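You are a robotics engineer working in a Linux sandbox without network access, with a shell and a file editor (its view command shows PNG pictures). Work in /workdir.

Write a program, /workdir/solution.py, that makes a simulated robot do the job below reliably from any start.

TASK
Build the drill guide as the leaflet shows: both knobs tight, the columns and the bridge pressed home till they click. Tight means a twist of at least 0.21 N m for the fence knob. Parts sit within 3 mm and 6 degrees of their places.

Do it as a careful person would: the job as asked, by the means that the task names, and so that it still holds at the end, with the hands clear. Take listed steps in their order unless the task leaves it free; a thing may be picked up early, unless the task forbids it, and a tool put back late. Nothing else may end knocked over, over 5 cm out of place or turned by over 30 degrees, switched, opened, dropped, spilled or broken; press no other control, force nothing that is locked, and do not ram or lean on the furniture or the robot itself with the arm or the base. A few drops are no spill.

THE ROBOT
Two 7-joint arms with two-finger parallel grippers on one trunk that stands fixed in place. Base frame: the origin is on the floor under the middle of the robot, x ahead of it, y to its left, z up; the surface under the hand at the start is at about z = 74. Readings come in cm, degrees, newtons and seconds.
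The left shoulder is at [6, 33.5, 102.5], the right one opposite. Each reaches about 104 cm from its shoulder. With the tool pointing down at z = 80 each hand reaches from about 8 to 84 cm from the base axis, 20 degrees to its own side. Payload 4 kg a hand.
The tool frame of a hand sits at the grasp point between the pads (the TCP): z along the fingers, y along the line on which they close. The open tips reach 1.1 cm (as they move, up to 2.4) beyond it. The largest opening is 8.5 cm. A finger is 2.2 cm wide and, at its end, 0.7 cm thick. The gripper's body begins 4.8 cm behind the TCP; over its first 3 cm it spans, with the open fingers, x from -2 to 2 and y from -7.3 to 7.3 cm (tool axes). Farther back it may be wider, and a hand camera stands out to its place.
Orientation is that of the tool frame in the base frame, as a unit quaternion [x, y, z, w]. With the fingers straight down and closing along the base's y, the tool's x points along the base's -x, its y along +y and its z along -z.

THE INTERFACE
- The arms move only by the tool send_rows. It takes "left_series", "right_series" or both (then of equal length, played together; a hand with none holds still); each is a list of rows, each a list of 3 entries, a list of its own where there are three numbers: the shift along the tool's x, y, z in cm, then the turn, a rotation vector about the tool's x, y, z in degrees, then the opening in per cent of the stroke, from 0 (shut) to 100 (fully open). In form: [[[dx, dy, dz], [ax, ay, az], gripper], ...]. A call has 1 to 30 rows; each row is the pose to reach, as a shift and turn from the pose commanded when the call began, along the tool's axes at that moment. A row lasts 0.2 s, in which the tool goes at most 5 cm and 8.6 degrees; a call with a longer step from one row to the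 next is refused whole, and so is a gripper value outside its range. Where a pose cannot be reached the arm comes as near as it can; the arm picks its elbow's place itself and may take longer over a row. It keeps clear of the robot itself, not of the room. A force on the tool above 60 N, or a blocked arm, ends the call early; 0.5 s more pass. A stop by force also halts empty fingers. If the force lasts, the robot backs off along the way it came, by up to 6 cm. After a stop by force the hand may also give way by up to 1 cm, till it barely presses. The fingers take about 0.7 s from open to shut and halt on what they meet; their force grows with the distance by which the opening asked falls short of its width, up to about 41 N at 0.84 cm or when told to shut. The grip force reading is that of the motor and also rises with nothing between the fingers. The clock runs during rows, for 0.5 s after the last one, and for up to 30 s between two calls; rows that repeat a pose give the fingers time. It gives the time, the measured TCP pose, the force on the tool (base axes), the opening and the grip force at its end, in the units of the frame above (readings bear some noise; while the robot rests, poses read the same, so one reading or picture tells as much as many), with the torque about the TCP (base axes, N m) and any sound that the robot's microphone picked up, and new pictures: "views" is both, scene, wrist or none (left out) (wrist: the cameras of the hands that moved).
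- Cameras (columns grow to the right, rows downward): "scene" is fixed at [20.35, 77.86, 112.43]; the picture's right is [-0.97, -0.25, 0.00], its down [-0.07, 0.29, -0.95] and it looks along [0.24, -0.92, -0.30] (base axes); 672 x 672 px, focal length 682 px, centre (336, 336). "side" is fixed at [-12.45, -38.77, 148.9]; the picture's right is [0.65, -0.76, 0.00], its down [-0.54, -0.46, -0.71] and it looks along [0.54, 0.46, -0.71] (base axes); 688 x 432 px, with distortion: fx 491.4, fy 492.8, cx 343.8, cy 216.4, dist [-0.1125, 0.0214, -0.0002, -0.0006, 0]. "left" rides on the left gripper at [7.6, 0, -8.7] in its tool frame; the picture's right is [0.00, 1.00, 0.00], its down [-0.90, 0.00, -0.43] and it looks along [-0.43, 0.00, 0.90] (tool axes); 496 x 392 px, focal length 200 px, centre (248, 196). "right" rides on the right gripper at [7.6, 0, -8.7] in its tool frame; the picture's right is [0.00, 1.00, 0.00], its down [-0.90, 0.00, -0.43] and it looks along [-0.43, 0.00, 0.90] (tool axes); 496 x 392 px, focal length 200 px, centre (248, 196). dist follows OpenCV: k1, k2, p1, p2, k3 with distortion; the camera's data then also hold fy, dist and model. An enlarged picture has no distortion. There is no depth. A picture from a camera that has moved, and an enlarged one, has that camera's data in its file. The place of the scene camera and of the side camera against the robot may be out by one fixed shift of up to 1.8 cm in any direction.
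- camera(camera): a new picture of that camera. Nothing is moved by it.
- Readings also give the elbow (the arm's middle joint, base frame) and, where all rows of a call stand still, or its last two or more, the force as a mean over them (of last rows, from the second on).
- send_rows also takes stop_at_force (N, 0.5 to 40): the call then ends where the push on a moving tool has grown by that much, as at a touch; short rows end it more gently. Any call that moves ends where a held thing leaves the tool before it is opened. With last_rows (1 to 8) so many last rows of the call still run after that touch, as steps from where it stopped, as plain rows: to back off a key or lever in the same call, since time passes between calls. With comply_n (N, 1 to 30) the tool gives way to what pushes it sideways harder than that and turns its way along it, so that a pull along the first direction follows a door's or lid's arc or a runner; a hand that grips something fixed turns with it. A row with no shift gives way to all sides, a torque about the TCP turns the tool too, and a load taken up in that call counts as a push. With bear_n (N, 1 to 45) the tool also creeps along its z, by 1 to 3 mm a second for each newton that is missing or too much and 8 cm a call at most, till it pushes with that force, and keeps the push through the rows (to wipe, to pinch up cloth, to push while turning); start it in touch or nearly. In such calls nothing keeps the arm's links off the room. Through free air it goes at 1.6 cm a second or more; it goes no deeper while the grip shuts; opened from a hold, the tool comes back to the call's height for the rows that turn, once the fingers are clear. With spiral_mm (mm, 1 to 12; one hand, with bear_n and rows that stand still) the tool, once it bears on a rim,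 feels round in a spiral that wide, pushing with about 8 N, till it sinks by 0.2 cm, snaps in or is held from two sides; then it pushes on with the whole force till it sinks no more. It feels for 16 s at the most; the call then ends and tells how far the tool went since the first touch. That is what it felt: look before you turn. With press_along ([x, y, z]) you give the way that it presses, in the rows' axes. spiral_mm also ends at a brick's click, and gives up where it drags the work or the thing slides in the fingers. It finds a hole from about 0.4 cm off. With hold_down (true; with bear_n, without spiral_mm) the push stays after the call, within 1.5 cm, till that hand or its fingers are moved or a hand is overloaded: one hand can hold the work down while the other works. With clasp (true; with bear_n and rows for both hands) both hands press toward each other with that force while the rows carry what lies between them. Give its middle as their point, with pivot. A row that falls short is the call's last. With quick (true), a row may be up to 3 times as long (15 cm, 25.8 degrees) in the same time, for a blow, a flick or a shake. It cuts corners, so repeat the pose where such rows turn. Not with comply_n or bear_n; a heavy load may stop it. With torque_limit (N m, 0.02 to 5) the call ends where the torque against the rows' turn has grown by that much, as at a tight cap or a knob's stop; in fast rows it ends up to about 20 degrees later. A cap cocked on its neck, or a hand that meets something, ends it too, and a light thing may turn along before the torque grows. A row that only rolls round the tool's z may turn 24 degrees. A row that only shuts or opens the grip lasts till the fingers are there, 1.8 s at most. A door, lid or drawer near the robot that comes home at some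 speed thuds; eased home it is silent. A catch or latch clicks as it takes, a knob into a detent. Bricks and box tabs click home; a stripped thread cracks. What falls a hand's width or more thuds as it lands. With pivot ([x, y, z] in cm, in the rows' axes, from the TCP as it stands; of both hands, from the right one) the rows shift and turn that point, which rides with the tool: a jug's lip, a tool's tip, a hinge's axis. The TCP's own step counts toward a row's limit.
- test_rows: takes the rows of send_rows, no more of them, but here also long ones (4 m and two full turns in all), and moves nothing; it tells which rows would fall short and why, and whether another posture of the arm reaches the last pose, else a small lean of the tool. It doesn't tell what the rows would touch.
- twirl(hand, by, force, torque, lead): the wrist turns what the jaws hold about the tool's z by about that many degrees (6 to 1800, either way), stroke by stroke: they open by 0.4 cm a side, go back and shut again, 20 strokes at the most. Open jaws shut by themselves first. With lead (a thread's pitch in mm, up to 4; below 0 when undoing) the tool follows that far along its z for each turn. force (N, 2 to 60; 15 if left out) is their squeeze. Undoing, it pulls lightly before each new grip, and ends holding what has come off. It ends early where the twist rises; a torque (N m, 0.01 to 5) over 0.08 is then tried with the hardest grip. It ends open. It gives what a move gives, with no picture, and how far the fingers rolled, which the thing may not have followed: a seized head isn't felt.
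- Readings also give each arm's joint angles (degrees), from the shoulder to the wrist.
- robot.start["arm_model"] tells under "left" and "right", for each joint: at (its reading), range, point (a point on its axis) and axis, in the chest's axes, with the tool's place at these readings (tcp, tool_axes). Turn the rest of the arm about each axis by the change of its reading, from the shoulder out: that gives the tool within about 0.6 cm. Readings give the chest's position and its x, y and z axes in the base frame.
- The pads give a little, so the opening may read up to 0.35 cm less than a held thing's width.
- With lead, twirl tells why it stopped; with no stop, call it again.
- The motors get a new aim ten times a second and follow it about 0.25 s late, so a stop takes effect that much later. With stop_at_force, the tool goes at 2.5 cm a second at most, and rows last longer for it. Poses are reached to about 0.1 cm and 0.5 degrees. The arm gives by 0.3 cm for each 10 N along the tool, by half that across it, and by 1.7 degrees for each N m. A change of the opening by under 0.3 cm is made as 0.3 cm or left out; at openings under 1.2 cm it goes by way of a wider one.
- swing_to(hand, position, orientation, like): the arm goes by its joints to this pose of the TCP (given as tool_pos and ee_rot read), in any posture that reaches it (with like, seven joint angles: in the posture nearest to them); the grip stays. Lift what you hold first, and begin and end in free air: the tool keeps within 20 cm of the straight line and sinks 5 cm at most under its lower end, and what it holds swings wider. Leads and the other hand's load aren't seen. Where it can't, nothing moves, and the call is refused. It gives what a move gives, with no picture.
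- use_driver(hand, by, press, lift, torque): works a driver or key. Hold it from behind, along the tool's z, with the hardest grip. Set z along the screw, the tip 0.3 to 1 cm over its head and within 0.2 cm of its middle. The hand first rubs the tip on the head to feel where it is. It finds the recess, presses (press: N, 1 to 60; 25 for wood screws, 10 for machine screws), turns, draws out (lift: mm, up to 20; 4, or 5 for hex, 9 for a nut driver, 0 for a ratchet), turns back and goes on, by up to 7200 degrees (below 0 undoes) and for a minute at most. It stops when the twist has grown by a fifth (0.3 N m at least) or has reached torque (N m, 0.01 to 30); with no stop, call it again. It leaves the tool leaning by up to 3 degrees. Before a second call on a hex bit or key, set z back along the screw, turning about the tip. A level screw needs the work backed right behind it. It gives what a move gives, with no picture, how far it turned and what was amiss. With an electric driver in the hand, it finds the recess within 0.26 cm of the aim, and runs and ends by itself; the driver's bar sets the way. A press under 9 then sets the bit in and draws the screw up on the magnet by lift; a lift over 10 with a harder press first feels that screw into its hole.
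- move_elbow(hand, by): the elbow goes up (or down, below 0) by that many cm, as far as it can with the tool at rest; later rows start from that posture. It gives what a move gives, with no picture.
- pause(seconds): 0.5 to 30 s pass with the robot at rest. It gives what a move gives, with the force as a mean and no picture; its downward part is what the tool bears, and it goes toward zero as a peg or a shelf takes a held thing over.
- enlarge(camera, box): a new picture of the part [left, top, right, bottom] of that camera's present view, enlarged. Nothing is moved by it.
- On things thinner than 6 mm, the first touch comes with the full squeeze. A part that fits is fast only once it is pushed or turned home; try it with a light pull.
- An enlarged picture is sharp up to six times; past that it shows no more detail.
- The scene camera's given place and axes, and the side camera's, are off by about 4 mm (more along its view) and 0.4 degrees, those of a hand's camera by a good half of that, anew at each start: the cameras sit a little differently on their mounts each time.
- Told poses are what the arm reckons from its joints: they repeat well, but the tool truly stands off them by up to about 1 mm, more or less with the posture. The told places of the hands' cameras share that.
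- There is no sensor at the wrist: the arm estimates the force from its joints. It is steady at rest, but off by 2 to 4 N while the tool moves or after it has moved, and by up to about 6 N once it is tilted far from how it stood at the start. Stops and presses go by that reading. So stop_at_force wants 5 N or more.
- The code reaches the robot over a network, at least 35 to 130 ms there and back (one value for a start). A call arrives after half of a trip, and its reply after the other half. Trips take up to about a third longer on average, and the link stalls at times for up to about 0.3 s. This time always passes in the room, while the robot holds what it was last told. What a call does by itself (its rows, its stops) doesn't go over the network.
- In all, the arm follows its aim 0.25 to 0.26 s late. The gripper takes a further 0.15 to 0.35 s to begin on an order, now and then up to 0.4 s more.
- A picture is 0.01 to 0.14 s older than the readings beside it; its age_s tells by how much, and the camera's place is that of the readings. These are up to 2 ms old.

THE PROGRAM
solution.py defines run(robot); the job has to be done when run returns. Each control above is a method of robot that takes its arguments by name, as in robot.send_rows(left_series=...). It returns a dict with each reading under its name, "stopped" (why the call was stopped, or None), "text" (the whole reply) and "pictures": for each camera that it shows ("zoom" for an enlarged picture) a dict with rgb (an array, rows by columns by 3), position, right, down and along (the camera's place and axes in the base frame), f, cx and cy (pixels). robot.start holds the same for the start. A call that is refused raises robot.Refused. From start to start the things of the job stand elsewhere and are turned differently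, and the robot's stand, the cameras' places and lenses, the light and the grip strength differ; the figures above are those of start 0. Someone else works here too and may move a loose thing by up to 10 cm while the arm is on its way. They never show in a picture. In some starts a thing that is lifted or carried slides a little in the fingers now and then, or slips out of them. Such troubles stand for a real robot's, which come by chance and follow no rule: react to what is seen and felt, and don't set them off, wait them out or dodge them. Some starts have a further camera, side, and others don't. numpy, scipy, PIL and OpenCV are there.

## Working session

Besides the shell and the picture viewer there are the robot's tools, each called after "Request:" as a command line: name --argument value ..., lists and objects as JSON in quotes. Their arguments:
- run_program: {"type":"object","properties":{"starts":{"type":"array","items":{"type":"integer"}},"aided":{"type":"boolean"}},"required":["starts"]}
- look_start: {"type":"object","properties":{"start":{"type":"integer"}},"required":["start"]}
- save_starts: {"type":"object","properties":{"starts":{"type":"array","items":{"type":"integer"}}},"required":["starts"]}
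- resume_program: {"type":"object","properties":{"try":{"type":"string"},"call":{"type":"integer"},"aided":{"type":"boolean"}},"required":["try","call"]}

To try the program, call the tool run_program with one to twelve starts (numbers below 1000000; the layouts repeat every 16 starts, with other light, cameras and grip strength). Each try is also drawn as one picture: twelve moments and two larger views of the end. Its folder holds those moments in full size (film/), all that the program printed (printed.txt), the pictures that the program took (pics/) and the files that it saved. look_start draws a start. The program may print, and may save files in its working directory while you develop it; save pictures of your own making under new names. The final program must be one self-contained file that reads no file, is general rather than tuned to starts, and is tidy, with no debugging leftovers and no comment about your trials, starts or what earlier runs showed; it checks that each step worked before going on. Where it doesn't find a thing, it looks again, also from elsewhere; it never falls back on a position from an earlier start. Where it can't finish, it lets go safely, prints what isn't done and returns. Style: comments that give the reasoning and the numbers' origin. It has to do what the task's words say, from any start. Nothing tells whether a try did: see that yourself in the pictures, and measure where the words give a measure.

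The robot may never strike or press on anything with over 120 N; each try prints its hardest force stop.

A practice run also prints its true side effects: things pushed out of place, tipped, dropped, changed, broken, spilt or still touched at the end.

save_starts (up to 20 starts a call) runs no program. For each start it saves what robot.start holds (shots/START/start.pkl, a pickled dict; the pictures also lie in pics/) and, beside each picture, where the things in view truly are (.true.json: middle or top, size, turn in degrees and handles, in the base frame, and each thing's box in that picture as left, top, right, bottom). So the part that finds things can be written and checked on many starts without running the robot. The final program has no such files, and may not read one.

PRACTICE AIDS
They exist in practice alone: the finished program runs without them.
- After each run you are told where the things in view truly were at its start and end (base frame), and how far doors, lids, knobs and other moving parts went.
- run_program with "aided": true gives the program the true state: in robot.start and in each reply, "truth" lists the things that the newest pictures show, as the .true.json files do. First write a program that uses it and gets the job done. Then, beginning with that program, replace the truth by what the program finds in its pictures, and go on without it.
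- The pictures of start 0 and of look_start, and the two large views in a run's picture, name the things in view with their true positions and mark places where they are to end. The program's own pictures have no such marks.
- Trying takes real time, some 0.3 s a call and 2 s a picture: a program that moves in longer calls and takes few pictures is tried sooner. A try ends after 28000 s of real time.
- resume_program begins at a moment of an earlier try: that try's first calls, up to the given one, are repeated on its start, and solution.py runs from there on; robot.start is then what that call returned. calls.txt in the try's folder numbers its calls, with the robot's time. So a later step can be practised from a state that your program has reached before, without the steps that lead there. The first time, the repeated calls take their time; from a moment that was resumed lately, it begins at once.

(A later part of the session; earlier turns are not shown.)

```bash
cd /workdir/dev; cat f_plan.py; cat g_knob.py
```

```text
# ---------------------------------------------------------------------------
# Planning: how to take a part, where to look from, which way to go
# ---------------------------------------------------------------------------

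class Space:
    """The bench as height maps, widened sideways by several margins."""

    def __init__(self, bench, without=()):
        self.grid, self.bench, self.heights = bench.grid, bench, bench.heights(without)
        self.maps = {}

    def lift(self, tools, points, margin):
        """How far each tool pose must rise for the points that ride on it to clear the bench."""
        if margin not in self.maps:
            self.maps[margin] = cv2.dilate(self.heights, disc_kernel(margin / self.grid.step)).ravel()
        lifts = [np.zeros(0)]
        for first in range(0, len(tools), 500):
            at = apply(tools[first:first + 500], points)
            lifts.append((self.maps[margin][self.grid.cells(at)] - at[..., 2]).max(-1))
        return np.concatenate(lifts)

    def shortfall(self, tools, width, gap, care=1.0):
        """How far each pose lies too low for the gripper. The pictures place things to about 1 mm."""
        return np.maximum(self.lift(tools, finger_points(width, gap), 0.15 * care) + 0.12 * care,
                          self.lift(tools, BODY_POINTS, 0.6 * care) + 0.5 * care)

    def crowding(self, tools, width, gap):
        """A cost for poses that clear their neighbours only narrowly."""
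        return (0.6 * (self.lift(tools, finger_points(width, gap), 0.6) > -0.1)
                + 0.6 * (self.lift(tools, BODY_POINTS, 2.0) > -1))

    def headroom(self, tools, hand):
        """The rise after which a hand and its load may travel: low, since a load may slip, but well clear."""
        points = np.vstack([finger_points(0.0, STROKE / 2), BODY_POINTS])
        if hand.held:
            points = np.vstack([points, apply(hand.held.T, lattice(hand.held.kind.shape.solids, 1.0))])
        lowest = apply(tools, points)[..., 2].min(-1)
        # The springs, 6 tall, are the tallest of the small things that might stand where they weren't seen.
        return np.maximum(self.lift(tools, points, 2.0) + 1.5, self.bench.floor.max() + 7.0 - lowest)


def route(space, hand, goal):
    """Poses to the goal: up as far as needed, across, and down. Also gives the number of those that rise."""
    level = np.array([hand.aim] + hand.turning_leg(hand.aim, goal))
    z = level[:, 2, 3] + np.maximum(space.headroom(level, hand), 0)
    z = ndimage.maximum_filter1d(z, 3)
    level[:, 2, 3] = np.minimum(np.maximum.accumulate(z), np.maximum.accumulate(z[::-1])[::-1])
    poses = leg(hand.aim, level[0]) if level[0, 2, 3] > hand.aim[2, 3] + 0.05 else []
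    rising = len(poses)
    for a, b in zip(level, list(level[1:]) + [goal]):
        poses += leg(a, b, step=4.5, turn=8.3) if not near(a, b, 0.01, 0.1) else []
    return poses or [goal], rising


def lookouts(space, hand, target, radius, count, others):
    """Poses from which the hand's camera sees a place from different sides, in a handy order."""
    nearest = max(17.0, 2.2 * radius)
    # The fingers hide what lies more than 33 degrees inward from the tool's axis.
    inward = max(33 - np.degrees(np.arcsin(radius / nearest)), 8)
    tools, ways = [], []
    for azimuth, lean in itertools.product(range(0, 360, 20), (4, 18)):
        way = rot_z(azimuth) @ rot([0, inward + lean, 0]) @ UP
        R = rot_z(azimuth) @ rot([0, lean, 0]) @ rot_z(180) @ DOWN
        farther = pose(target + np.outer(nearest + np.arange(0, 18, 2), way) - R @ CAMERA[:3, 3], R)
        tools += list(farther[space.headroom(farther, hand) <= 0][:1])
        ways += [way] * (len(tools) - len(ways))
    tools, ways = np.reshape(tools, (-1, 4, 4)), np.array(ways)
    eyes, chosen = (tools @ CAMERA)[:, :3, 3], []
    marks = around(target + 0.3 * UP, 0.3 * radius)[[0, 1, 2, 3, 4]]
    hidden = [np.any([shape.hides(apply(inv(T), marks), apply(inv(T), eye), 0.2, 0.5) for shape, T in others], 0).mean()
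              if others else 0 for eye in eyes]
    cost = np.where(hand.leeway(tools) > 3, 0.04 * norm(eyes - target) + 3 * np.array(hidden) + ways[:, 2], np.inf)
    roll, now = hand.joints(tools, 15)[3], hand.read("joint angles")[6]
    for _ in range(count if np.isfinite(cost).any() else 0):
        best = (cost + abs(roll - now) / 250).argmin()
        chosen.append(tools[best])
        cost, now = cost + 3 * ramp(norm(ways - ways[best]), 1.0, 0.2), roll[best]
    return chosen


class Grasps:
    """All the ways to hold a kind of part: the tool's pose in the part's frame, the width, and a cost."""

    def __init__(self, kind, shift):
        """shift: the share of a step by which the table's angles are moved, to make further tables."""
        self.kind, rows = kind, []
        depths, sides = (0.05, 0.22, 0.38, 0.6, 0.9, 1.4, 2.0), (0, -0.45, 0.45, -0.8, 0.8, -1.1, 1.1)
        ways = itertools.product(enumerate(kind.grips), np.arange(-172.5, 181, 7.5) + 7.5 * shift[0], depths, sides)
        for style, ((rank, (centre, width, band, azimuths)), slant, depth, side) in enumerate(ways):
            # The line along which a pad meets the part, and the length of it that lies well on the pad.
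            R, tip = rot([0, slant, 0]) @ DOWN, tip_of(width)
            held = np.array([side, 0, tip - depth])
            x, _, z = (held + np.outer(np.linspace(-0.5, 0.5, 21) * band, R[2])).T
            contact = band * np.mean((abs(x) < 1.05) & (z < tip - 0.1) & (z > tip - 3.6))
            if contact > 0.44:
                cost = 1.5 * (1 - min(contact, 2.5) / min(band, 2.5)) + 0.8 * abs(side) + 0.5 * rank
                turns = rot_z(np.array(azimuths) - 90.0 + 15 * shift[1] * (azimuths is ANY_WAY)) @ R
                rows += [(tool, width, cost, style) for tool in pose(centre - turns @ held, turns)]
        self.tools, self.widths, self.costs, self.styles = (np.array(column) for column in zip(*rows))
        self.checked = {}

    def fits(self, index):
        """Whether the gripper clears the part itself, also as it comes and goes."""
        if index not in self.checked:
            points = np.vstack([finger_points(self.widths[index] + 0.3, 0.75), BODY_POINTS])
            points = apply(self.tools[index], np.vstack([points - back * UP for back in (0, 1, 2.5)]))
            points = points[norm(points - self.kind.shape.centre) < self.kind.shape.reach + 0.2]
            self.checked[index] = not len(points) or self.kind.shape.distance(points, False).min() > 0.08
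        return self.checked[index]


grasps_of = functools.lru_cache(None)(Grasps)

# A hand takes a part by a grasp, its pads opened `gap` on each side, and lets it go `drop` above a goal.
Plan = collections.namedtuple("Plan", "cost hand grasp width gap goal drop", defaults=(None, 0.0))
NO_WAY = Plan(np.inf, None, None, 0, 0)
RELEASE_GAP = 0.4
SQUEEZES = (0.8, 1.0, 0.0), (0.35, 1.0, 0.7), (0.3, 0.5, 2.0), (0.25, 0.0, 3.5)  # gap, share of the margins, cost


def awkwardness(hand, tools):
    """A cost for leaning and for joints near their ends, at a pose and above it; endless out of reach."""
    lean = 180 - tilt_of(tools)
    spare = np.minimum(hand.leeway(tools), hand.leeway(shifted(tools, 12 * UP)))
    across = ramp(-hand.side * tools[..., 1, 3], 10, 30)
    return np.where((spare > 0) & (lean < 63), lean / 60 + (lean / 45) ** 2 + ramp(spare, 10, 0) + 2 * across, np.inf)


def ways_to_take(space, kind, T, hands, shift=(0, 0)):
    """Yields the grasps by which a hand can take the part where it lies, roughly best first.

    hands: (hand, extra cost). Clearance is slow to check, so it is checked in batches as they are wanted.
    """
    grasps = grasps_of(kind, shift)
    tools = T @ grasps.tools
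    index = np.flatnonzero((tilt_of(tools) > 117) & (abs(tools[:, 2, 1]) < 0.45))  # downward, the pads near level
    costs = np.array([grasps.costs[index] + awkwardness(hand, tools[index]) + extra for hand, extra in hands])
    order = np.argsort(costs, axis=None)[:np.isfinite(costs).sum()]
    given = set()
    for first in range(0, len(order), 240):
        which, place = np.unravel_index(order[first:first + 240], costs.shape)
        left, plans = np.ones(len(place), bool), []
        for (gap, care, extra), width in itertools.product(SQUEEZES, np.unique(grasps.widths)):
            fit = np.flatnonzero(left & (grasps.widths[index[place]] == width))
            for back in (0, 3):
                fit = fit[space.shortfall(tools[index[place[fit]]] @ pose(-back * UP), width, gap, care) <= 0]
            left[fit] = False
            total = costs[which[fit], place[fit]] + extra + space.crowding(tools[index[place[fit]]], width, gap)
            plans += [(cost, h, i, gap) for cost, h, i in zip(total, which[fit], index[place[fit]])]
        for cost, h, i, gap in sorted(plans):
            # Round a round part, grasps that differ only in their way to close serve a goal alike.
            key = h, grasps.styles[i] if kind.round else i
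            if key not in given and grasps.fits(i):
                given.add(key)
                yield Plan(cost, hands[h][0], grasps.tools[i], grasps.widths[i], gap)


def way_to_bring(space, takes, goals, may_drop):
    """The best of the takes together with the best of the goals that its grasp allows, or None."""
    best = None
    for plan in takes:
        bound = np.inf if best is None else best.cost
        if plan.cost > bound + 0.5:
            break
        tools = goals @ plan.grasp
        costs = plan.cost + awkwardness(plan.hand, tools)
        index = np.argsort(costs)[:min(48, (costs < bound).sum())]
        drop = np.zeros(len(index))
        for back in (0, 3):
            drop = np.maximum(drop, space.shortfall(tools[index] @ pose(-back * UP), plan.width, RELEASE_GAP))
            index, drop = index[drop <= may_drop], drop[drop <= may_drop]
        crowding = space.crowding(shifted(tools[index], np.outer(drop, UP)), plan.width, RELEASE_GAP)
        costs = costs[index] + crowding + 0.15 * np.sqrt(drop)
        if len(index) and costs.min() < bound:
            best = plan._replace(cost=costs.min(), goal=goals[index[costs.argmin()]], drop=drop[costs.argmin()])
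    return best


def variants(kind, T):
    """The poses that are as good as T: a round part may be spun, a reversible one turned over."""
    poses = T @ pose(R=rot_z(np.arange(0, 360, 15.0))) if kind.round else T[None]
    return np.vstack([poses, poses @ pose(kind.height * UP, rot([180, 0, 0]))]) if kind.reversible else poses


def free_spots(space, radius, count):
    """The most open places on the board."""
    board = space.bench.floor.max()
    free = (abs(space.heights - board) < 0.05).astype(np.uint8)
    room, points, spots = cv2.distanceTransform(free, cv2.DIST_L2, 5) * space.grid.step, space.grid.points(), []
    while len(spots) < count and room.max() > radius:
        spots.append(points.reshape(-1, 3)[room.argmax()])
        room[norm(points - spots[-1]) < 5] = 0
    return np.reshape(spots, (-1, 3)) + board * UP


def plan_for(bench, part, goal, may_drop, hands):
    """The best plan to bring a part to its goal, and whether it gets there.

    One grasp can turn a part by some 100 degrees at the most, and a cramped place may allow only a poor
    one. Then the plan is to lay it down in the open, in the way that makes the next grasp easy.
    """
    kind, space = part.kind, Space(bench, [part])
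    goals, skin = variants(kind, goal), kind.shape.skin()[0]
    takes = ways_to_take(space, kind, part.T, hands)
    if next(ways_to_take(space, kind, part.T, hands), NO_WAY).cost > 4:  # cramped: every degree counts
        finer = itertools.product((0, 1 / 3, 2 / 3), (0, 0.25, 0.5, 0.75))
        takes = iter(sorted((plan for shift in finer for plan in ways_to_take(space, kind, part.T, hands, shift)),
                            key=lambda plan: plan.cost))

    def again():
        nonlocal takes
        takes, copy = itertools.tee(takes)
        return copy

    direct = way_to_bring(space, again(), goals, may_drop)
    if direct and direct.cost < 6.5:
        return direct, True
    choices = [(direct.cost + 2, direct, True)] if direct else []
    for rest in kind.rests[:1 if kind is CARRIAGE else None]:
        if tilt_of(rest) > tilt_of(part.T) + 25 or 0 < tilt_of(rest) < 70:
            continue
        lying = pose(-rest @ kind.middle * [1, 1, 0] - (skin @ rest[2]).min() * UP, rest)
        for spot in free_spots(space, 2.5, 3):
            poses = pose(spot, rot_z(np.arange(0, 360, 15.0))) @ lying
            poses = poses[space.lift(poses, skin[::4], 0.6) < 0.05]
            if kind.round and abs(rest[2, 2]) < 0.5:
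                poses = np.reshape([variants(kind, T) for T in poses], (-1, 4, 4))
            plan = way_to_bring(space, again(), poses, 0.15)
            if plan:
                then = way_to_bring(space, ways_to_take(space, kind, plan.goal, hands), goals, may_drop)
                choices.append((plan.cost + (then.cost if then else 20 + tilt_of(rest) / 10), plan, False))
    if not choices:
        raise Trouble(f"the {kind.name} lies where the fingers can't get at it")
    return min(choices, key=lambda c: c[0])[1:]


# ---------------------------------------------------------------------------
# Screwing a knob down
# ---------------------------------------------------------------------------

KNOB_WIDTH = 2.8
RUN_DOWN = 2080  # degrees: a knob goes 0.6 cm down a 1 mm thread, so it meets the fence after 2160
LONG_STROKE, SHORT_STROKE = 260, 60  # the wrist has some 270 degrees to give


class Spinner:
    """A hand that stands upright over a knob and turns it in strokes of the wrist."""

    def __init__(self, hand, seat):
        # With the tips 0.8 over the fence, the pads cover the knob's head all the way down.
        tools = pose(seat + (0.8 + tip_of(KNOB_WIDTH)) * UP, aimed([0, 0, 0], np.arange(0, 360, 5.0)))
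        self.first = tools[abs(hand.side * hand.joints(tools, 15)[3] + 135).argmin()]  # the wrist wound back
        self.hand, self.angle, self.grip, self.opening = hand, 0.0, 0.0, KNOB_WIDTH + 2 * RELEASE_GAP

    def at(self, angle, down=0.0):
        return shifted(self.first @ pose(R=rot_z(angle)), -down * UP)

    def roll(self, end, stride=23.0, down=0.0, **options):
        """Rolls the tool to an angle. Tells whether it got there."""
        angles = np.linspace(self.angle, end, max(int(np.ceil(abs(end - self.angle) / stride)), 1) + 1)[1:]
        arrived = self.hand.play([self.at(angle, down) for angle in angles], **options)
        self.angle = end if arrived else (rotvec(self.first[:3, :3].T @ self.hand.aim[:3, :3])[2] + 40) % 360 - 40
        return arrived

    def shut(self):
        hand = self.hand
        hand.jaws(self.grip)
        if abs(hand.width() - KNOB_WIDTH) > 0.4:
            raise Trouble("the knob is not between the fingers")
        # At 36 N the pads slip at about 0.4 N m, which spares the thread. The full force takes 0.84 cm of squeeze.
        if not self.grip and hand.read("grip_force") > 38:
            self.grip = hand.width() - 0.84 * 36 / hand.read("grip_force")
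            hand.jaws(self.grip)

    def open(self):
        self.hand.jaws(self.opening)

    def long_stroke(self):
        """Turns a knob that runs free. Tells whether it still does."""
        self.roll(0)
        self.shut()
        # 0.45 cm of give in the arm bears down with some 10 N: the thread takes, and the base stays.
        self.hand.play([self.at(0, 0.2), self.at(0, 0.4)])
        free = self.roll(LONG_STROKE, down=0.45, torque_limit=0.28)
        self.open()
        self.hand.play([self.at(self.angle)])
        return free

    def twists(self, angles):
        """The twist read at each of the angles. Each reading errs afresh by some 0.07 N m."""
        readings = []
        for angle in angles:
            if not self.roll(angle):
                raise Trouble("the wrist stopped on the knob")
            readings.append(self.hand.read("moment")[2])
        return readings

    def finish(self, start):
        """Turns in short strokes till the twist stands, well over the 0.21 N m that count as tight.

        The twist grows by only 0.1 N m in 30 degrees, and it peaks for a moment where the knob catches on
        the fence. So it is taken as a mean over a stroke, against that of the empty way back, and twice.
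        """
        idle, firm = [], 0
        for _ in range(20):
            idle += self.twists(start + np.linspace(0.75, 0, 4) * SHORT_STROKE)
            self.shut()
            held = self.twists(start + np.linspace(0.125, 1, 8) * SHORT_STROKE)
            self.open()
            firm += np.mean(held) - np.mean(idle) > 0.26
            if firm == 2:
                return
        raise Trouble("the knob doesn't come tight")


def steadying_pose(bench, hand, busy):
    """A pose with the shut finger tips just over the base's plate, clear of the other hand's `busy` poses."""
    space, s = Space(bench), hand.side
    spots = apply(bench.base, [(4.8, 6.5 * s, PLATE + 0.3), (-1.6, 7.5 * s, PLATE + 0.3)])
    turns = np.array([aimed(rot_z(s * azimuth) @ [0, lean, 0], spin) for lean in (12, 22, 32)
                      for azimuth in (45, 90, 135) for spin in range(0, 360, 20)])
    fingers, tips = finger_points(0.0, 0.0), tip_of(0) * turns[:, :, 2] * [1, 1, 0]
    tips[:, 2] = (turns[:, 2] @ fingers.T).min(1)
    tools = np.vstack([pose(spot - tips, turns) for spot in spots])
    costs = awkwardness(hand, tools) + space.crowding(shifted(tools, 0.3 * UP), 0.0, 0.0)
    costs[space.shortfall(tools, 0.0, 0.0) > 0] = np.inf
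    other = Shape(finger_boxes(KNOB_WIDTH, RELEASE_GAP) + HAND_BODY)
    for tool in tools[np.argsort(costs)[:np.isfinite(costs).sum()]]:
        points = np.vstack([apply(tool, np.vstack([fingers, BODY_POINTS])) + rise * UP for rise in (0, 6, 12, 18)])
        if all(other.distance(apply(inv(T), points), False).min() > 2.5 for T in busy):
            return tool
    raise Trouble("the other hand finds no room to hold the base")
```

```bash
cd /workdir/dev; sed -n 1,270p g_job.py
```

```text
# ---------------------------------------------------------------------------
# The job
# ---------------------------------------------------------------------------

TABLE = 74.0  # from the task; a touch on the base corrects it
COLUMN_TOP, CARRIAGE_AT = PLATE + COLUMN.height, np.array([1.5, 0, 5.6])  # the carriage rests on the springs
LUG_TOP = CARRIAGE_AT + LUG_AT + 8.2 * UP
KNOB_START = 3.0  # where a knob stands on the first turn of its thread
SURE = 0.3  # from close by, parts score 0.4 to 0.8 and things mistaken for them under 0.25
HOVER = 1.3  # room under a part over its place, also for one that has slid in the fingers


class Step:
    """A part goes to `at` on the base.

    entry: its height where it first meets what it goes into or onto; mouths: where they meet.
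    may_drop: how far above its place it may be let go, being guided from there.
    """

    def __init__(self, kind, at, entry, mouths, may_drop=0.0):
        self.kind, self.seat, self.entry, self.may_drop = kind, pose(at), entry, may_drop
        self.mouths = np.reshape(mouths, (-1, 3))
        self.start = shifted(self.seat, (KNOB_START - at[2]) * UP) if kind is KNOB else self.seat
        self.midway = (self.start + self.seat) / 2

    def has(self, T):
        """Whether a pose on the base is the part's place, to the task's 3 mm and 6 degrees, screwed down or not."""
        offs = [off_seat(self.kind, T, place) for place in (self.start, self.midway, self.seat)]
        return any(shift < 0.3 and turn < 6 for shift, turn in offs)


COLUMN_TOPS = [at + COLUMN_TOP * UP for at in COLUMN_AT]
# The leaflet's steps 2 to 9; step 1, the base, lies ready. Of two places the one farther from the rack comes first.
STEPS = [
    Step(FENCE, (-4.8, 0, PLATE - 1.0), STUD - 1.0, [at + STUD * UP for at in STUD_AT]),
    Step(BUSH, BUSH_AT + (PLATE - 1.1) * UP, PLATE, BUSH_AT + PLATE * UP, 0.55),
    *[Step(KNOB, at + (PLATE + 1.2) * UP, STUD, at + STUD * UP) for at in STUD_AT],
    *[Step(COLUMN, at + PLATE * UP, BOSS, at + BOSS * UP) for at in COLUMN_AT],
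    *[Step(SEAT, at + BOSS * UP, COLUMN_TOP, at + COLUMN_TOP * UP, 8.0) for at in COLUMN_AT],
    *[Step(SPRING, at + (BOSS + SEAT.height) * UP, COLUMN_TOP, at + COLUMN_TOP * UP, 6.0) for at in COLUMN_AT],
    Step(CARRIAGE, CARRIAGE_AT, COLUMN_TOP - 5.2, COLUMN_TOPS, 1.0),
    Step(RING, COLUMN_AT[0] + LUG_TOP * UP, COLUMN_TOP, COLUMN_TOPS[0], 2.5),
    Step(STOP, LUG_TOP - 4.5 * UP, LUG_TOP[2], LUG_TOP, 2.0),
    Step(BRIDGE, (1.5, 0, COLUMN_TOP - 1.0), COLUMN_TOP, COLUMN_TOPS),
]
LEVEL = (0.02, 0.02)  # the base lies flat: its slack in degrees about x and y


def off_seat(kind, T, seat):
    """How far a part is from a place, in cm and degrees, spins and turnings that change nothing aside."""
    shift = norm(apply(T, kind.middle) - apply(seat, kind.middle))
    if not kind.round:
        return shift, norm(rotvec(seat[:3, :3].T @ T[:3, :3]))
    tilt = tilt_of(inv(seat) @ T)
    return shift, min(tilt, 180 - tilt) if kind.reversible else tilt


class Job:
    def __init__(self, robot):
        self.rig, self.bench = Rig(robot), Bench(TABLE)
        self.hands = [Hand(self.rig, name) for name in ("left", "right")]
        self.active = self.hands[0]
        self.views = []  # the latest close views of the part that is next
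        self.turned = 0  # how far the knob that was put on last has been run down

    # -- getting about

    def fly_to(self, hand, goal, opening=None):
        poses, rising = route(Space(self.bench), hand, goal)
        # The fingers open only once they are up and clear.
        later = hand.opening if opening is None else opening
        hand.fly(poses, [hand.opening] * rising + [later] * (len(poses) - rising))
        # Rolling the tool lets the elbow wander, which uses up the wrist's range.
        if abs(hand.swivel() - 15) > 45:
            self.rig.call("move_elbow", hand=hand.name, by=25)
            hand.fly([goal])

    def park(self, hand):
        if not near(hand.aim, hand.rest, 2, 20):
            self.fly_to(hand, hand.rest)

    def travel(self, hand, goal, opening=None):
        for other in self.hands:
            if other is not hand:
                self.park(other)
        self.active = hand
        self.fly_to(hand, goal, opening)

    def look_at(self, target, radius, count=2, without=()):
        """Pictures of a place from different sides, by the hand that is at work unless it is across the board."""
        space, others = Space(self.bench), self.bench.bodies(without)
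        for hand in sorted(self.hands, key=lambda h: -h.side * target[1] - 20 * (h is self.active)):
            views = []
            for tool in lookouts(space, hand, target, radius, count, others):
                self.travel(hand, tool)
                views.append(hand.look(around(target, radius)))
            if views:
                return views
        raise Trouble("no camera can be brought to the place")

    # -- the first look round

    def station(self, hand, eye, target, spin):
        """Brings the camera to a place given from the base, or nearer to the robot if that is out of reach."""
        centre = self.bench.base[:3, 3]
        tools = np.array([viewpoint(centre + eye - [back, 0, 0], centre + target, spin) for back in range(0, 30, 2)])
        self.travel(hand, tools[(hand.leeway(tools) > 0).argmax()])

    def base_view(self, hand):
        corners = [(x, y, z) for x in (-7, 7) for y in (-9.5, 9.5) for z in (0, 3)]
        return hand.look(self.bench.base[:3, 3] + corners)

    def overview(self, hand):
        """Pictures of the hand's half of the bench from three sides, and of the base from the same places."""
        wide, of_base, s = [], [], hand.side
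        for eye, target, spin in (((-15, 14 * s, 33), (-2, 17 * s, 0), 90), ((12, 10 * s, 31), (8, 14 * s, 0), 180),
                                  ((-3, 30 * s, 33), (0, 16 * s, 0), 265)):
            self.station(hand, np.array(eye), np.array(target), spin * s)
            # The part of the picture above the fingers, in two halves for twice the detail.
            wide += [hand.snap([0, 0, 256, 232]), hand.snap([240, 0, 496, 232])]
            of_base.append(self.base_view(hand))
        return wide, of_base

    def touch_base(self, hand):
        """The height of the board, felt on the base's plate between bush hole and edge."""
        spot = apply(self.bench.base, [4.2, 0, PLATE]) + tip_of(0) * UP
        self.travel(hand, self.upright_over(hand, spot + 1.5 * UP), 0.0)
        if hand.feel(shifted(hand.aim, -3 * UP), 0.15):
            raise Trouble("the fingers did not meet the base")
        return hand.pose()[2, 3] - tip_of(0) - PLATE

    def upright_over(self, hand, point):
        """A pose with the tool straight down at a point, spun as little as is handy from where it is."""
        spins = np.arange(-180, 180, 15.0)
        tools = pose(point, aimed([0, 0, 0], lean_and_spin(hand.aim[:3, :3])[1] + spins))
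        crowded = Space(self.bench).shortfall(tools, 0.0, 0.0) > 0
        return tools[(awkwardness(hand, tools) + abs(spins) / 300 + 5 * crowded).argmin()]

    def survey(self):
        """Finds the base, trues the cameras on it, and lists the parts and what stands round them."""
        bench = self.bench
        wide = [hand.view(self.rig.call("camera", camera=hand.name)["pictures"][hand.name]) for hand in self.hands]
        if bench.find_base(wide) < 0.15:
            raise Trouble("the base is not in sight")
        of_base = []
        for hand in sorted(self.hands, key=lambda h: abs(h.pose()[1, 3] - bench.base[1, 3])):
            # Until the bench is mapped, the hands keep above the height of the columns in their rack.
            bench.clutter[:] = bench.base[2, 3] + COLUMN.height
            bench.clutter[norm(bench.grid.points()[..., :2] - bench.base[:2, 3]) < 18] = 0
            views = self.overview(hand)
            wide, of_base = wide + views[0], of_base + views[1]
            for eye, spin in (((3, 3 * hand.side, 21), 220), ((-7, -3 * hand.side, 20), 50)):
                self.station(hand, np.array(eye), UP, spin * hand.side)
                of_base.append(self.base_view(hand))
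            board = bench.base[:3, 3] + Grid((-16, -26), (12, 26), 1.0).points().reshape(-1, 3)
            seen = [sample(v.rgb, v.project(board[v.shows(board)])[None])[0] for v in views[0]]
            hand.lens.gains = (BOARD_RGB / np.median(np.vstack(seen), 0)).astype(np.float32)
        bench.find_base(wide)
        bench.base, borne = calibrate(of_base, bench.base, 0.3)
        if borne < 0.3:
            raise Trouble("the views of the base don't agree")
        bench.base[2, 3] = self.touch_base(self.active)
        bench.base, _ = calibrate(of_base, bench.base, 0.005)
        if not bench.find_board(wide):
            raise Trouble("the parts board is not in sight")
        bench.find_clutter(wide)
        bench.loose = []
        for family in FAMILIES:
            bench.find_parts(family, wide)

    def seek_base(self):
        """Looks for the base from high up, turning the cameras to several parts of the bench."""
        for hand, y in itertools.product(self.hands, (15, -5)):
            self.travel(hand, viewpoint(np.array([38, y * hand.side, 114]), np.array([48, 0, TABLE]), 180 * hand.side))
            if self.bench.find_base([hand.snap([0, 0, 496, 392])]) >= 0.15:
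                return

    # -- finding things afresh

    def measure_guide(self, views, shift, turn, others=()):
        """Fits the base and what is on it, if it has moved by no more than this. Tells whether it was found."""
        guide, slack = Guide(self.bench.built), (shift, shift, 0.01, *LEVEL, turn)
        others = list(others) + self.bench.fixed + [part.body for part in self.bench.loose]
        T, _ = settle(guide, self.bench.base, views, slack, others)
        T, borne = fit_pose(guide, T, views, slack, others, prior=self.bench.base)
        if borne > 0.28:
            self.bench.base = T
        return borne > 0.28

    def find_guide(self):
        """Measures the base anew, wherever it has been pushed or turned to."""
        bench = self.bench
        views = self.look_at(bench.base[:3, 3] + 2 * UP, 11)
        if not self.measure_guide(views, 0.6, 4.0):
            views += self.look_at(bench.base[:3, 3], 19)
            if not (bench.find_base(views) and self.measure_guide(views, 0.6, 4.0)):
                raise Trouble("the base is not to be seen")

    def inspect(self, suspect, seat):
        """Looks closely at what was taken for a part. Gives the part, or its look-alike, that fits best there."""
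        bench, kind = self.bench, suspect.kind
        self.views = self.look_at(suspect.middle, kind.radius + 2.5, without=[suspect])
        bench.loose.remove(suspect)
        grid = Grid(suspect.middle - kind.radius - 3, suspect.middle + kind.radius + 3, 0.2)
        guesses = [suspect.T] + [seat] * int(norm(seat[:2, 3] - suspect.T[:2, 3]) < 4)
        found = [part for rival in next(family for family in FAMILIES if kind in family) if bench.missing(rival)
                 for part in bench.search(rival, self.views, grid, more=guesses if rival is kind else ())[:1]]
        return max(found + [Part(kind, suspect.T, 0.0)], key=lambda p: p.score + 0.05 * (p.kind is kind))

    def locate(self, kind, seat):
        """A loose part of the kind, just seen from close by. It looks wider and wider for one that is gone."""
        bench, rejected = self.bench, []
        family = next(family for family in FAMILIES if kind in family)
        for _ in range(7):
            suspects = [part for part in bench.loose if part.kind is kind]
            if not suspects:
                bench.find_parts(family, sum((self.overview(hand)[0] for hand in self.hands), []), rejected)
                if bench.missing(kind) == kind.count - sum(k is kind for k, _ in bench.built):
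                    break
                continue
            suspect = min(suspects, key=lambda p: norm(p.middle - bench.base[:3, 3]) + 30 * (p.score < 0.3))
            part = self.inspect(suspect, seat)
            if part.score > SURE:
                bench.loose.append(part)
                if part.kind is kind:
                    return part
                continue
            rejected.append(part)
            if suspect.score > SURE:  # it was there: someone has moved it, by 10 cm at most, or it has rolled
                bench.find_parts(family, self.look_at(suspect.middle, 13 + kind.radius / 2, 3), rejected)
        part = max([p for p in rejected if p.kind is kind], key=lambda p: p.score, default=None)
        if part is None or part.score < 0.6 * SURE:
            raise Trouble(f"no {kind.name} is to be seen")
        bench.loose.append(part)
        self.views = []
        return part

    # -- taking and putting

    def take(self, part, plan):
        hand, kind, opening = plan.hand, part.kind, plan.width + 2 * plan.gap
        # It stops with the tips short of the part, to look whether the part is still there.
        skin = apply(inv(plan.grasp), kind.shape.skin()[0])
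        top = skin[(abs(skin[:, 0]) < 2) & (abs(skin[:, 1]) < 4), 2].min()
        self.travel(hand, part.T @ plan.grasp @ pose(-np.clip(tip_of(plan.width) - top + 1.5, 3, 7) * UP), opening)
        view, others = hand.look(around(part.middle, kind.radius + 1)), self.bench.bodies([part])
        if scored(kind, part.T, [view], others, (0.15, 0.15, 0.1, 2, 2, 2)).score < 0.4 * min(part.score, 0.5):
            raise Trouble(f"the {kind.name} is no longer where it was seen")
        views = [view] + [v for v in self.views if v.lens is hand.lens]
        part.T, _ = fit_pose(kind.shape, part.T, views, (0.15, 0.15, 0.04, 1, 1, 2), others, reaches=(0.15, 0.1, 0.07))
        tool = part.T @ plan.grasp
        hand.go(tool @ pose(-3 * UP))
        if not hand.feel(tool, 0.4):
            if norm(hand.pose()[:3, 3] - tool[:3, 3]) > 0.4:
                raise Trouble(f"the fingers met something on their way to the {kind.name}")
            hand.go(hand.aim @ pose(-0.08 * UP))
        hand.jaws(0.0)
        if not -0.45 < hand.width() - plan.width < 0.35:
            hand.jaws(opening)
            raise Trouble(f"the fingers closed to {hand.width():.1f} cm, not on the {kind.name}")
        # The pads have brought the part into their middle and square to them.
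        T = inv(hand.pose()) @ part.T
        T[1] = inv(plan.grasp)[1]
        u, _, vt = np.linalg.svd(T[:3, :3])
        hand.held, hand.held_width, hand.source = Part(kind, pose(T[:3, 3], u @ vt)), hand.width(), part.T
        self.bench.loose.remove(part)
        # What stands upright may be in a holder and goes straight up; what lies may be under an edge.
        hand.go(shifted(hand.aim, 2 * UP) if tilt_of(part.T) < 20 else hand.aim @ pose(-2 * UP))
```

```bash
cd /workdir/dev; sed -n 271,520p g_job.py; cat b_parts.py
```

```text
    def measure_hold(self, hand, views):
        """Fits the part in the fingers.

        One viewpoint tells its depth poorly, so its height in the fingers is trusted unless it has plainly slid.
        """
        held, tool, others = hand.held, hand.pose(), self.bench.bodies()
        shape, T, axes = held.kind.shape, tool @ held.T, tool[:3, :3]
        firm, borne = fit_pose(shape, T, views, (0.15, 0.05, 0.05, 0.7, 2, 1), others, axes)
        slack = (0.5, 0.08, 1.0, 1, 15, 1.5)
        slid, _ = settle(shape, T, views, slack, others, axes)
        slid, slid_borne = fit_pose(shape, slid, views, (0.15, 0.05, 0.6, 0.7, 10, 1), others, axes, prior=T)
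        held.T = inv(tool) @ (slid if slid_borne > 1.2 * borne + 0.02 else firm)
        return max(borne, slid_borne)

    def let_go(self, hand, T):
        """Opens the fingers and backs off. The part is then taken to be at T."""
        self.bench.loose.append(Part(hand.held.kind, T))
        hand.held = None
        hand.jaws(hand.held_width + 2 * RELEASE_GAP)
        hand.go(hand.aim @ pose(-3 * UP))

    def lay_down(self, hand, goal):
        """Sets the held part down at a pose on the bench."""
        # A holder is 4.5 deep at the most.
        self.travel(hand, shifted(goal, (5 if tilt_of(goal) < 20 else 2) * UP) @ inv(hand.held.T))
        middle = apply(hand.pose() @ hand.held.T, hand.held.kind.middle)
        self.measure_hold(hand, [hand.look(around(middle, hand.held.kind.radius + 1))])
        tool = goal @ inv(hand.held.T)
        hand.go(shifted(tool, (hand.aim[2, 3] - tool[2, 3]) * UP))
        hand.feel(shifted(tool, -0.1 * UP))
        self.let_go(hand, hand.pose() @ hand.held.T)

    def play_of(self, step, views, load):
        """How far the step's mouths lie from where the guide as a whole puts them: its parts have some play."""
        bench, shifts = self.bench, []
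        for mouth, (kind, seat) in itertools.product(step.mouths, bench.built):
            local, T = apply(inv(seat), mouth), bench.base @ seat
            if kind in (COLUMN, CARRIAGE) and kind.shape.distance(local, False) < 0.05:
                others = [body for body in bench.bodies() if not np.allclose(body[1], T)] + [load]
                seen, _ = fit_pose(kind.shape, T, views, (0.1, 0.1, 0.01, 0.3, 0.3, 0.3), others, reaches=(0.12, 0.07))
                shifts.append(apply(seen, local) - apply(T, local))
        return np.clip(np.mean(shifts or [0 * UP], 0), -0.15, 0.15) * [1, 1, 0]

    def insert(self, step, plan):
        """Lines the held part up over its place by picture and lowers it by feel."""
        hand, bench, kind = plan.hand, self.bench, step.kind
        seat = inv(bench.base) @ plan.goal
        rise, offset = step.entry - step.start[2, 3], 0 * UP

        def tool_at(height):
            return shifted(bench.base @ seat, offset + height * UP) @ inv(hand.held.T)

        def above():
            return hand.pose()[2, 3] - tool_at(0)[2, 3]

        self.travel(hand, tool_at(rise + HOVER))
        # The fits leave 0.5 mm of play, and the arm misses by up to 1. The picture is least sure along the
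        # tool's x, so further tries go that way first.
        for aside in ((0, 0), (0, 0), (-0.1, 0), (0.1, 0), (0, 0.08), (0, -0.08), (-0.2, 0), (0.2, 0)):
            T = hand.pose() @ hand.held.T
            mouth = min(apply(bench.base, step.mouths), key=lambda p: norm(p - (hand.pose() @ CAMERA)[:3, 3]))
            views = [hand.look(around([mouth, mouth + HOVER * UP], 2.4)),
                     hand.look(np.vstack([around(mouth, 5), apply(T, np.vstack(kind.shape.corners()))]))]
            if self.measure_hold(hand, views) < 0.15:
                raise Trouble(f"the {kind.name} can't be made out in the fingers")
            load = kind.shape, hand.pose() @ hand.held.T
            if not self.measure_guide(views, 0.25, 1.0, [load]):
                raise Trouble("the base is no longer where it was seen")
            offset = self.play_of(step, views, load) + rot_z(yaw_of(hand.aim)) @ [*aside, 0]
            hand.go(tool_at(rise + 0.5))
            if hand.feel(tool_at(rise - 0.5), 0.15):
                # Well in, a stop means that the part rubs; it is guided there and may be pushed a little harder.
                for force in (6, 8, 10):
                    if (hand.feel(tool_at(plan.drop - 0.1 * (plan.drop == 0)), 0.4, force)
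                            or not plan.drop + 0.4 < above() < rise - 1.0):
                        break
            if above() < plan.drop + 0.4:
                break
            hand.go(shifted(hand.aim, (rise + HOVER - above()) * UP))
        else:
            raise Trouble(f"the {kind.name} doesn't go in")
        if kind in (COLUMN, BRIDGE) and tilt_of(hand.aim) > 170:
            hand.press(28)
            hand.play(leg(hand.aim, shifted(hand.aim, 0.8 * UP)))
        self.let_go(hand, bench.base @ step.start)

    def recover(self):
        """After a trouble: puts back what is still held, notes where a lost part fell, and finds the base."""
        for hand in self.hands:
            if hand.held and not hand.has_lost():
                try:
                    self.lay_down(hand, hand.source)
                except Trouble as trouble:
                    print(f"  {trouble}")
            if hand.has_lost():
                T, kind, hand.held = hand.pose() @ hand.held.T, hand.held.kind, None
                fall = apply(T, kind.shape.skin()[0])[:, 2].min() - self.bench.floor.max()
                self.bench.loose.append(Part(kind, shifted(T, -fall * UP)))

    # -- fastening

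    def hold_base(self, hand, busy):
        """Presses the base down with one hand. Its own weight holds it against only about 0.3 N m."""
        tool = steadying_pose(self.bench, hand, busy)
        self.fly_to(hand, shifted(tool, UP), 0.0)
        if hand.feel(shifted(tool, -UP), 0.15):
            raise Trouble("the fingers did not meet the base")
        hand.press(20, hold_down=True, press_along=(-UP @ tool[:3, :3]).tolist())

    def tighten(self, step):
        """Runs a knob down with the hand on its side, and tightens it while the other hand holds the base."""
        hand, helper = sorted(self.hands, key=lambda h: -h.side * step.seat[1, 3])
        spinner = Spinner(hand, apply(self.bench.base, step.seat[:3, 3]))
        self.travel(hand, spinner.at(0, -3), spinner.opening)
        try:
            if not hand.feel(spinner.at(0), 0.4):
                raise Trouble("the fingers met something on their way to the knob")
            while self.turned < RUN_DOWN:
                self.turned = self.turned + LONG_STROKE if spinner.long_stroke() else RUN_DOWN
            # For the short strokes the camera, which juts out by 10 cm, is turned away from the other hand.
            start = min(range(0, LONG_STROKE - SHORT_STROKE + 1, 20),
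                        key=lambda a: spinner.at(a + SHORT_STROKE / 2)[:2, 0] @ [0.5, helper.side])
            spinner.roll(start + SHORT_STROKE)
            self.hold_base(helper, [spinner.at(start + share * SHORT_STROKE) for share in (0, 0.5, 1)])
            spinner.finish(start)
        finally:
            spinner.open()
            if not near(helper.aim, helper.rest, 2, 20):
                helper.go(shifted(helper.aim, 5 * UP))
                self.park(helper)
            hand.go(shifted(hand.aim, 3 * UP))

    def press_home(self, step, clicks):
        """Presses with the shut finger tips over each column till the part has clicked."""
        hand, top = self.active, step.seat[2, 3] + step.kind.height
        for force, mouth in itertools.product((30, 42), step.mouths):
            if self.rig.clicks > clicks:
                return
            spot = apply(self.bench.base, [*mouth[:2], top + tip_of(0)])
            self.travel(hand, self.upright_over(hand, spot + 1.5 * UP), 0.0)
            if hand.feel(shifted(hand.aim, -1.9 * UP), 0.15):
                raise Trouble(f"the finger tips did not meet the {step.kind.name}")
            hand.press(force)
            hand.go(shifted(hand.aim, 5 * UP))
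        if self.rig.clicks == clicks:
            raise Trouble(f"the {step.kind.name} doesn't click")

    # -- checking

    def sits(self, step, expected):
        """Looks whether a part that is on the list of loose ones is in its place. Gives it, as it was seen."""
        bench, kind = self.bench, step.kind
        part = min((p for p in bench.loose if p.kind is kind),
                   key=lambda p: off_seat(kind, p.T, bench.base @ expected))
        for count in (1, 3):
            views = self.look_at(apply(bench.base @ expected, kind.middle), max(kind.radius + 1.5, 7), count, [part])
            if not self.measure_guide(views, 0.4, 3.0):
                self.find_guide()
            part.T, others = bench.base @ expected, bench.bodies([part])
            slack = (0.08, 0.08, 0.6 if kind is KNOB else 0.4, 3, 3, 1)
            seen = scored(kind, settle(kind.shape, part.T, views, slack, others)[0], views, others, slack)
            if seen.score > 0.6 * SURE and step.has(inv(bench.base) @ seen.T):
                part.T = seen.T
                return part
        return None

    # -- the whole

    def bring(self, step):
        """Moves a part toward its place. Tells whether it should be there now."""
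        goal = self.bench.base @ step.start
        part = self.locate(step.kind, goal)
        if step.has(inv(self.bench.base) @ part.T):
            return True
        hands = [(hand, 0.3 * (hand is not self.active)) for hand in self.hands]
        plan, direct = plan_for(self.bench, part, goal, step.may_drop, hands)
        self.take(part, plan)
        self.turned = 0
        if direct:
            self.insert(step, plan)
        else:
            self.lay_down(plan.hand, plan.goal)
        return direct

    def do(self, step):
        bench, kind, clicks, placed = self.bench, step.kind, self.rig.clicks, False
        for _ in range(10):
            try:
                part = placed and self.sits(step, step.start)
                if not part:
                    placed = False
                    placed = self.bring(step)
                    continue
                if kind is KNOB:
                    self.tighten(step)
                    # One view tells the height to about 2 mm; a knob that is jammed on the first turn stands 6 higher.
                    if not self.sits(step, step.seat) or off_seat(kind, part.T, bench.base @ step.seat)[0] > 0.4:
                        raise Trouble("the knob is not down on the fence")
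                elif kind in (COLUMN, BRIDGE):
                    self.press_home(step, clicks)
                bench.loose.remove(part)
                bench.built.append((kind, step.seat))
                return
            except Trouble as trouble:
                print(f"{kind.name}: {trouble}")
                self.recover()
        raise Trouble(f"the {kind.name} is not in its place")

    def begin(self):
        for _ in range(3):
            try:
                return self.survey()
            except Trouble as trouble:
                print(trouble)
                self.seek_base()
        raise Trouble("the bench could not be made out")

    def build(self):
        self.begin()
        for step in STEPS:
            self.do(step)

    def withdraw(self):
        self.recover()
        for hand in sorted(self.hands, key=lambda h: h is not self.active):
            self.park(hand)


def run(robot):
    job = Job(robot)
    try:
        job.build()
        print("The drill guide is built.")
    except Trouble as trouble:
        print(f"Stopped: {trouble}. Not done: " + ", ".join(s.kind.name for s in STEPS[len(job.bench.built):]))
    try:
        job.withdraw()
    except Trouble as trouble:
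        print(f"The hands could not be drawn back: {trouble}")


# ---------------------------------------------------------------------------
# The kit. Sizes were measured in enlarged pictures of the parts. Each part's
# origin is under its axis, and its frame is turned as it sits in the guide:
# x from the fence toward the lettering, y along the line of the columns.
# ---------------------------------------------------------------------------

class Kind:
    """A kind of part.

    grips: (centre, width, height of the band that the pads can bear on, ways to close).
    rests: turns about x and y in which it can lie. Round parts are also sought leaning.
    twins: (turn, rise) after which it has nearly the same outline.
    """

    def __init__(self, name, colour, shape, grips=(), rests=((0, 0),), reversible=False, count=1, twins=()):
        self.name, self.colour, self.shape, self.grips, self.count = name, colour, shape, grips, count
        self.rests = [rot([a, b, 0]) for a, b in rests]
        self.round, self.reversible = shape.round, reversible
        self.least_upward = 0.5 if colour == "white" else -0.3  # bare metal mirrors the board in its sides
        self.twins = [np.eye(4)] + [pose([0, 0, rise], rot(turn)) for turn, rise in twins]
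        points, _, painted = shape.skin()
        self.middle = points[painted].mean(0) * ([0, 0, 1] if self.round else 1)
        self.height = max(s.z1 for s in shape.solids)
        self.radius = norm(points - self.middle).max()


ANY_WAY, ACROSS, HALF_TURN = range(0, 360, 15), (0, 180), ((0, 0, 180), 0)
BOTH_ENDS, ONE_END = ((0, 0), (0, 90), (0, 180)), ((0, 0), (0, 90))
COLUMN_AT = [np.array([1.5, y, 0.0]) for y in (-5.5, 5.5)]  # in the base's frame, as are the next two
STUD_AT = [np.array([-4.3, y, 0.0]) for y in (-3.5, 3.5)]
BUSH_AT = np.array([1.5, 0.0, 0.0])
PLATE, BOSS, STUD = 1.2, 3.8, 3.75  # heights of the base's plate, bosses and studs
LUG_AT = np.array([-2.8, 2.5, 0.0])  # in the carriage's frame

BASE = Kind("base", "teal", Shape(
    [box(-6, 6, -8.5, 8.5, 0, PLATE, 1.4)] + [disc(3.2, PLATE, BOSS, *at[:2]) for at in COLUMN_AT]
    + [disc(0.6, PLATE, STUD, *at[:2], paint=False) for at in STUD_AT],
    [disc(2.1, 0, PLATE, *BUSH_AT[:2])] + [disc(1.45, PLATE, BOSS, *at[:2], chamfer=0.12) for at in COLUMN_AT],
    step=0.35), twins=[HALF_TURN])
FENCE = Kind("fence", "white", Shape(
    [box(-1.8, 1.8, -6.5, 6.5, 1.0, 2.2), box(-1.8, -1.35, -6.5, 6.5, 0, 1.0, paint=False)],
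    [disc(0.77, 1.0, 2.2, 0.5, y) for y in (-3.5, 3.5)], step=0.3),
    [((0, y, 1.6), 3.6, 1.2, ACROSS) for y in (0, -1.5, 1.5)],
    ((0, 0), (0, 18), (0, 180), (0, -90), (0, 74)), twins=[HALF_TURN])
BUSH = Kind("bush", "brass", Shape(
    [disc(2.65, 1.1, 2.2), disc(2.0, 0, 1.1)], [disc(0.8, 0, 2.2, chamfer=0.08)]),
    [((0, 0, 1.65), 2.6, 1.1, ANY_WAY)], BOTH_ENDS + ((0, 73.5),))
KNOB = Kind("knob", "black", Shape(
    [disc(2.8, 0.9, 2.1), disc(1.4, 0, 0.9)], [disc(0.66, 0, 2.1)]),
    [((0, 0, 1.5), 2.8, 1.2, ANY_WAY)], BOTH_ENDS, count=2)
COLUMN = Kind("column", "steel", Shape([disc(1.4, 0, 16.6, chamfer=0.18)], step=0.2),
              [((0, 0, z), 1.4, 4.0, ANY_WAY) for z in (14.4, 11.5, 8.3)], ONE_END, reversible=True, count=2)
SEAT = Kind("spring seat", "black", Shape([disc(2.75, 0, 1.0)], [disc(1.5, 0, 1.0, chamfer=0.08)]),
            [((0, 0, 0.5), 2.75, 1.0, ANY_WAY)], ONE_END, reversible=True, count=2)
SPRING = Kind("spring", "coil", Shape([disc(2.05, 0, 6.0)], [disc(1.65, 0, 6.0)]),
              [((0, 0, z), 2.05, 3.0, ANY_WAY) for z in (4.5, 3.0)], ONE_END, reversible=True, count=2)
CARRIAGE = Kind("carriage", "teal", Shape(
    [disc(2.4, 0, 1.1, paint=False), disc(3.6, 1.1, 5.2, paint=False), disc(4.2, 5.2, 8.2),
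     box(-0.9, 0.9, -5.5, 5.5, 5.2, 8.2), disc(3.0, 5.2, 8.2, 0, -5.5), disc(3.0, 5.2, 8.2, 0, 5.5),
     bar((0, 0), LUG_AT[:2], 2.0, 7.0, 8.2), disc(2.05, 8.2, 8.47, paint=False), disc(1.05, 8.47, 10.8, paint=False)],
    [disc(1.5, 5.2, 8.2, 0, y) for y in (-5.5, 5.5)] + [disc(0.88, 7.0, 8.2, *LUG_AT[:2])], step=0.3),
    [((0, 0, 6.9), 4.2, 2.6, (20, 28, 200, 208)), ((0, 0, 3.4), 3.6, 3.0, ANY_WAY)],
    ((0, 0), (0, 80), (0, -75), (0, -100), (0, 150), (0, -150)), twins=[HALF_TURN])
RING = Kind("stop ring", "red", Shape([disc(2.55, 0, 1.2)], [disc(1.5, 0, 1.2, chamfer=0.06)]),
            [((0, 0, 0.6), 2.55, 1.2, ANY_WAY)], ONE_END, reversible=True)
STOP = Kind("depth stop", "brass", Shape([disc(1.8, 4.5, 6.0), disc(0.8, 0, 4.5, paint=False)], step=0.2),
            [((0, 0, 5.25), 1.8, 1.5, ANY_WAY)], ((0, 0), (0, 84), (0, 180)))
BRIDGE = Kind("bridge", "black", Shape(
    [disc(2.7, 0, 1.6, 0, y) for y in (-5.5, 5.5)] + [bar((0, s * 5.5), (3.4, s * 3.4), 1.8, 0, 1.6) for s in (-1, 1)]
    + [bar((3.4, -3.4), (3.4, 3.4), 1.8, 0, 1.6)], [disc(1.45, 0, 1.0, 0, y) for y in (-5.5, 5.5)], step=0.3),
    [((3.4, 0, 0.8), 1.8, 1.6, ACROSS)], ((0, 0), (0, 180)), twins=[((180, 0, 0), 1.6)])
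# Large parts are sought first, so that they can't be taken for small ones; look-alikes go together.
FAMILIES = [COLUMN], [CARRIAGE], [BRIDGE], [FENCE], [SPRING], [RING], [STOP, BUSH], [KNOB, SEAT]

# The parts board: origin on its top, under the place that it leaves for the base.
BOARD_THICK = 1.2
BOARD = Shape([box(-20, 13, -29, 29, -BOARD_THICK, 0)], step=0.6)
COLUMN_RACK = [np.array([9.0, y, 0.0]) for y in (18.5, 25.0)]
FIXTURES = Shape(
    [box(-17.2, -13.6, 10.7, 14.3, 0, 1.5, 0.3), box(-15.8, -12.2, -27.3, -23.7, 0, 4.5, 0.3),
     box(-15.5, -13.3, -5, 5, 0, 1.2)]
    + [box(x - 1.6, x + 1.6, y - 1.6, y + 1.6, 0, 3.0, 0.3) for x, y, _ in COLUMN_RACK]
    + [disc(1.3, 0, 2.0, 1, y) for y in (18.5, 25.0)]
    + [disc(d, 0, top, 7.4, y) for y in (-25.5, -14.5) for d, top in ((2.2, 5.6), (1.2, 6.8))], step=0.3)

# What else stands on the bench, with heights from the table's top.
TUB = Shape([box(-15, 15, -11.5, 11.5, 0, 8.5, 2.0)], [box(-14.75, 14.75, -11.25, 11.25, 0.3, 8.5, 1.75)], step=0.6)
TUB_WITH_LIP = Shape(TUB.solids + [box(-15.45, 15.45, -11.95, 11.95, 8.2, 8.5, 2.45)], TUB.bores, step=0.6)
TUB_HEAP = Shape([box(-12, 12, -7, 7, 0, 11, 3.0), box(-11, 11, -5, 5, 0, 14.5, 3.0)])
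PILE_STEPS = ((0.5, 4.2), (3.0, 7.5))  # (inset, height): the folded shirts, and what lies on them
LEAFLET_HEIGHT, LEAFLET_SLOPE = 26.0, 1.2
```

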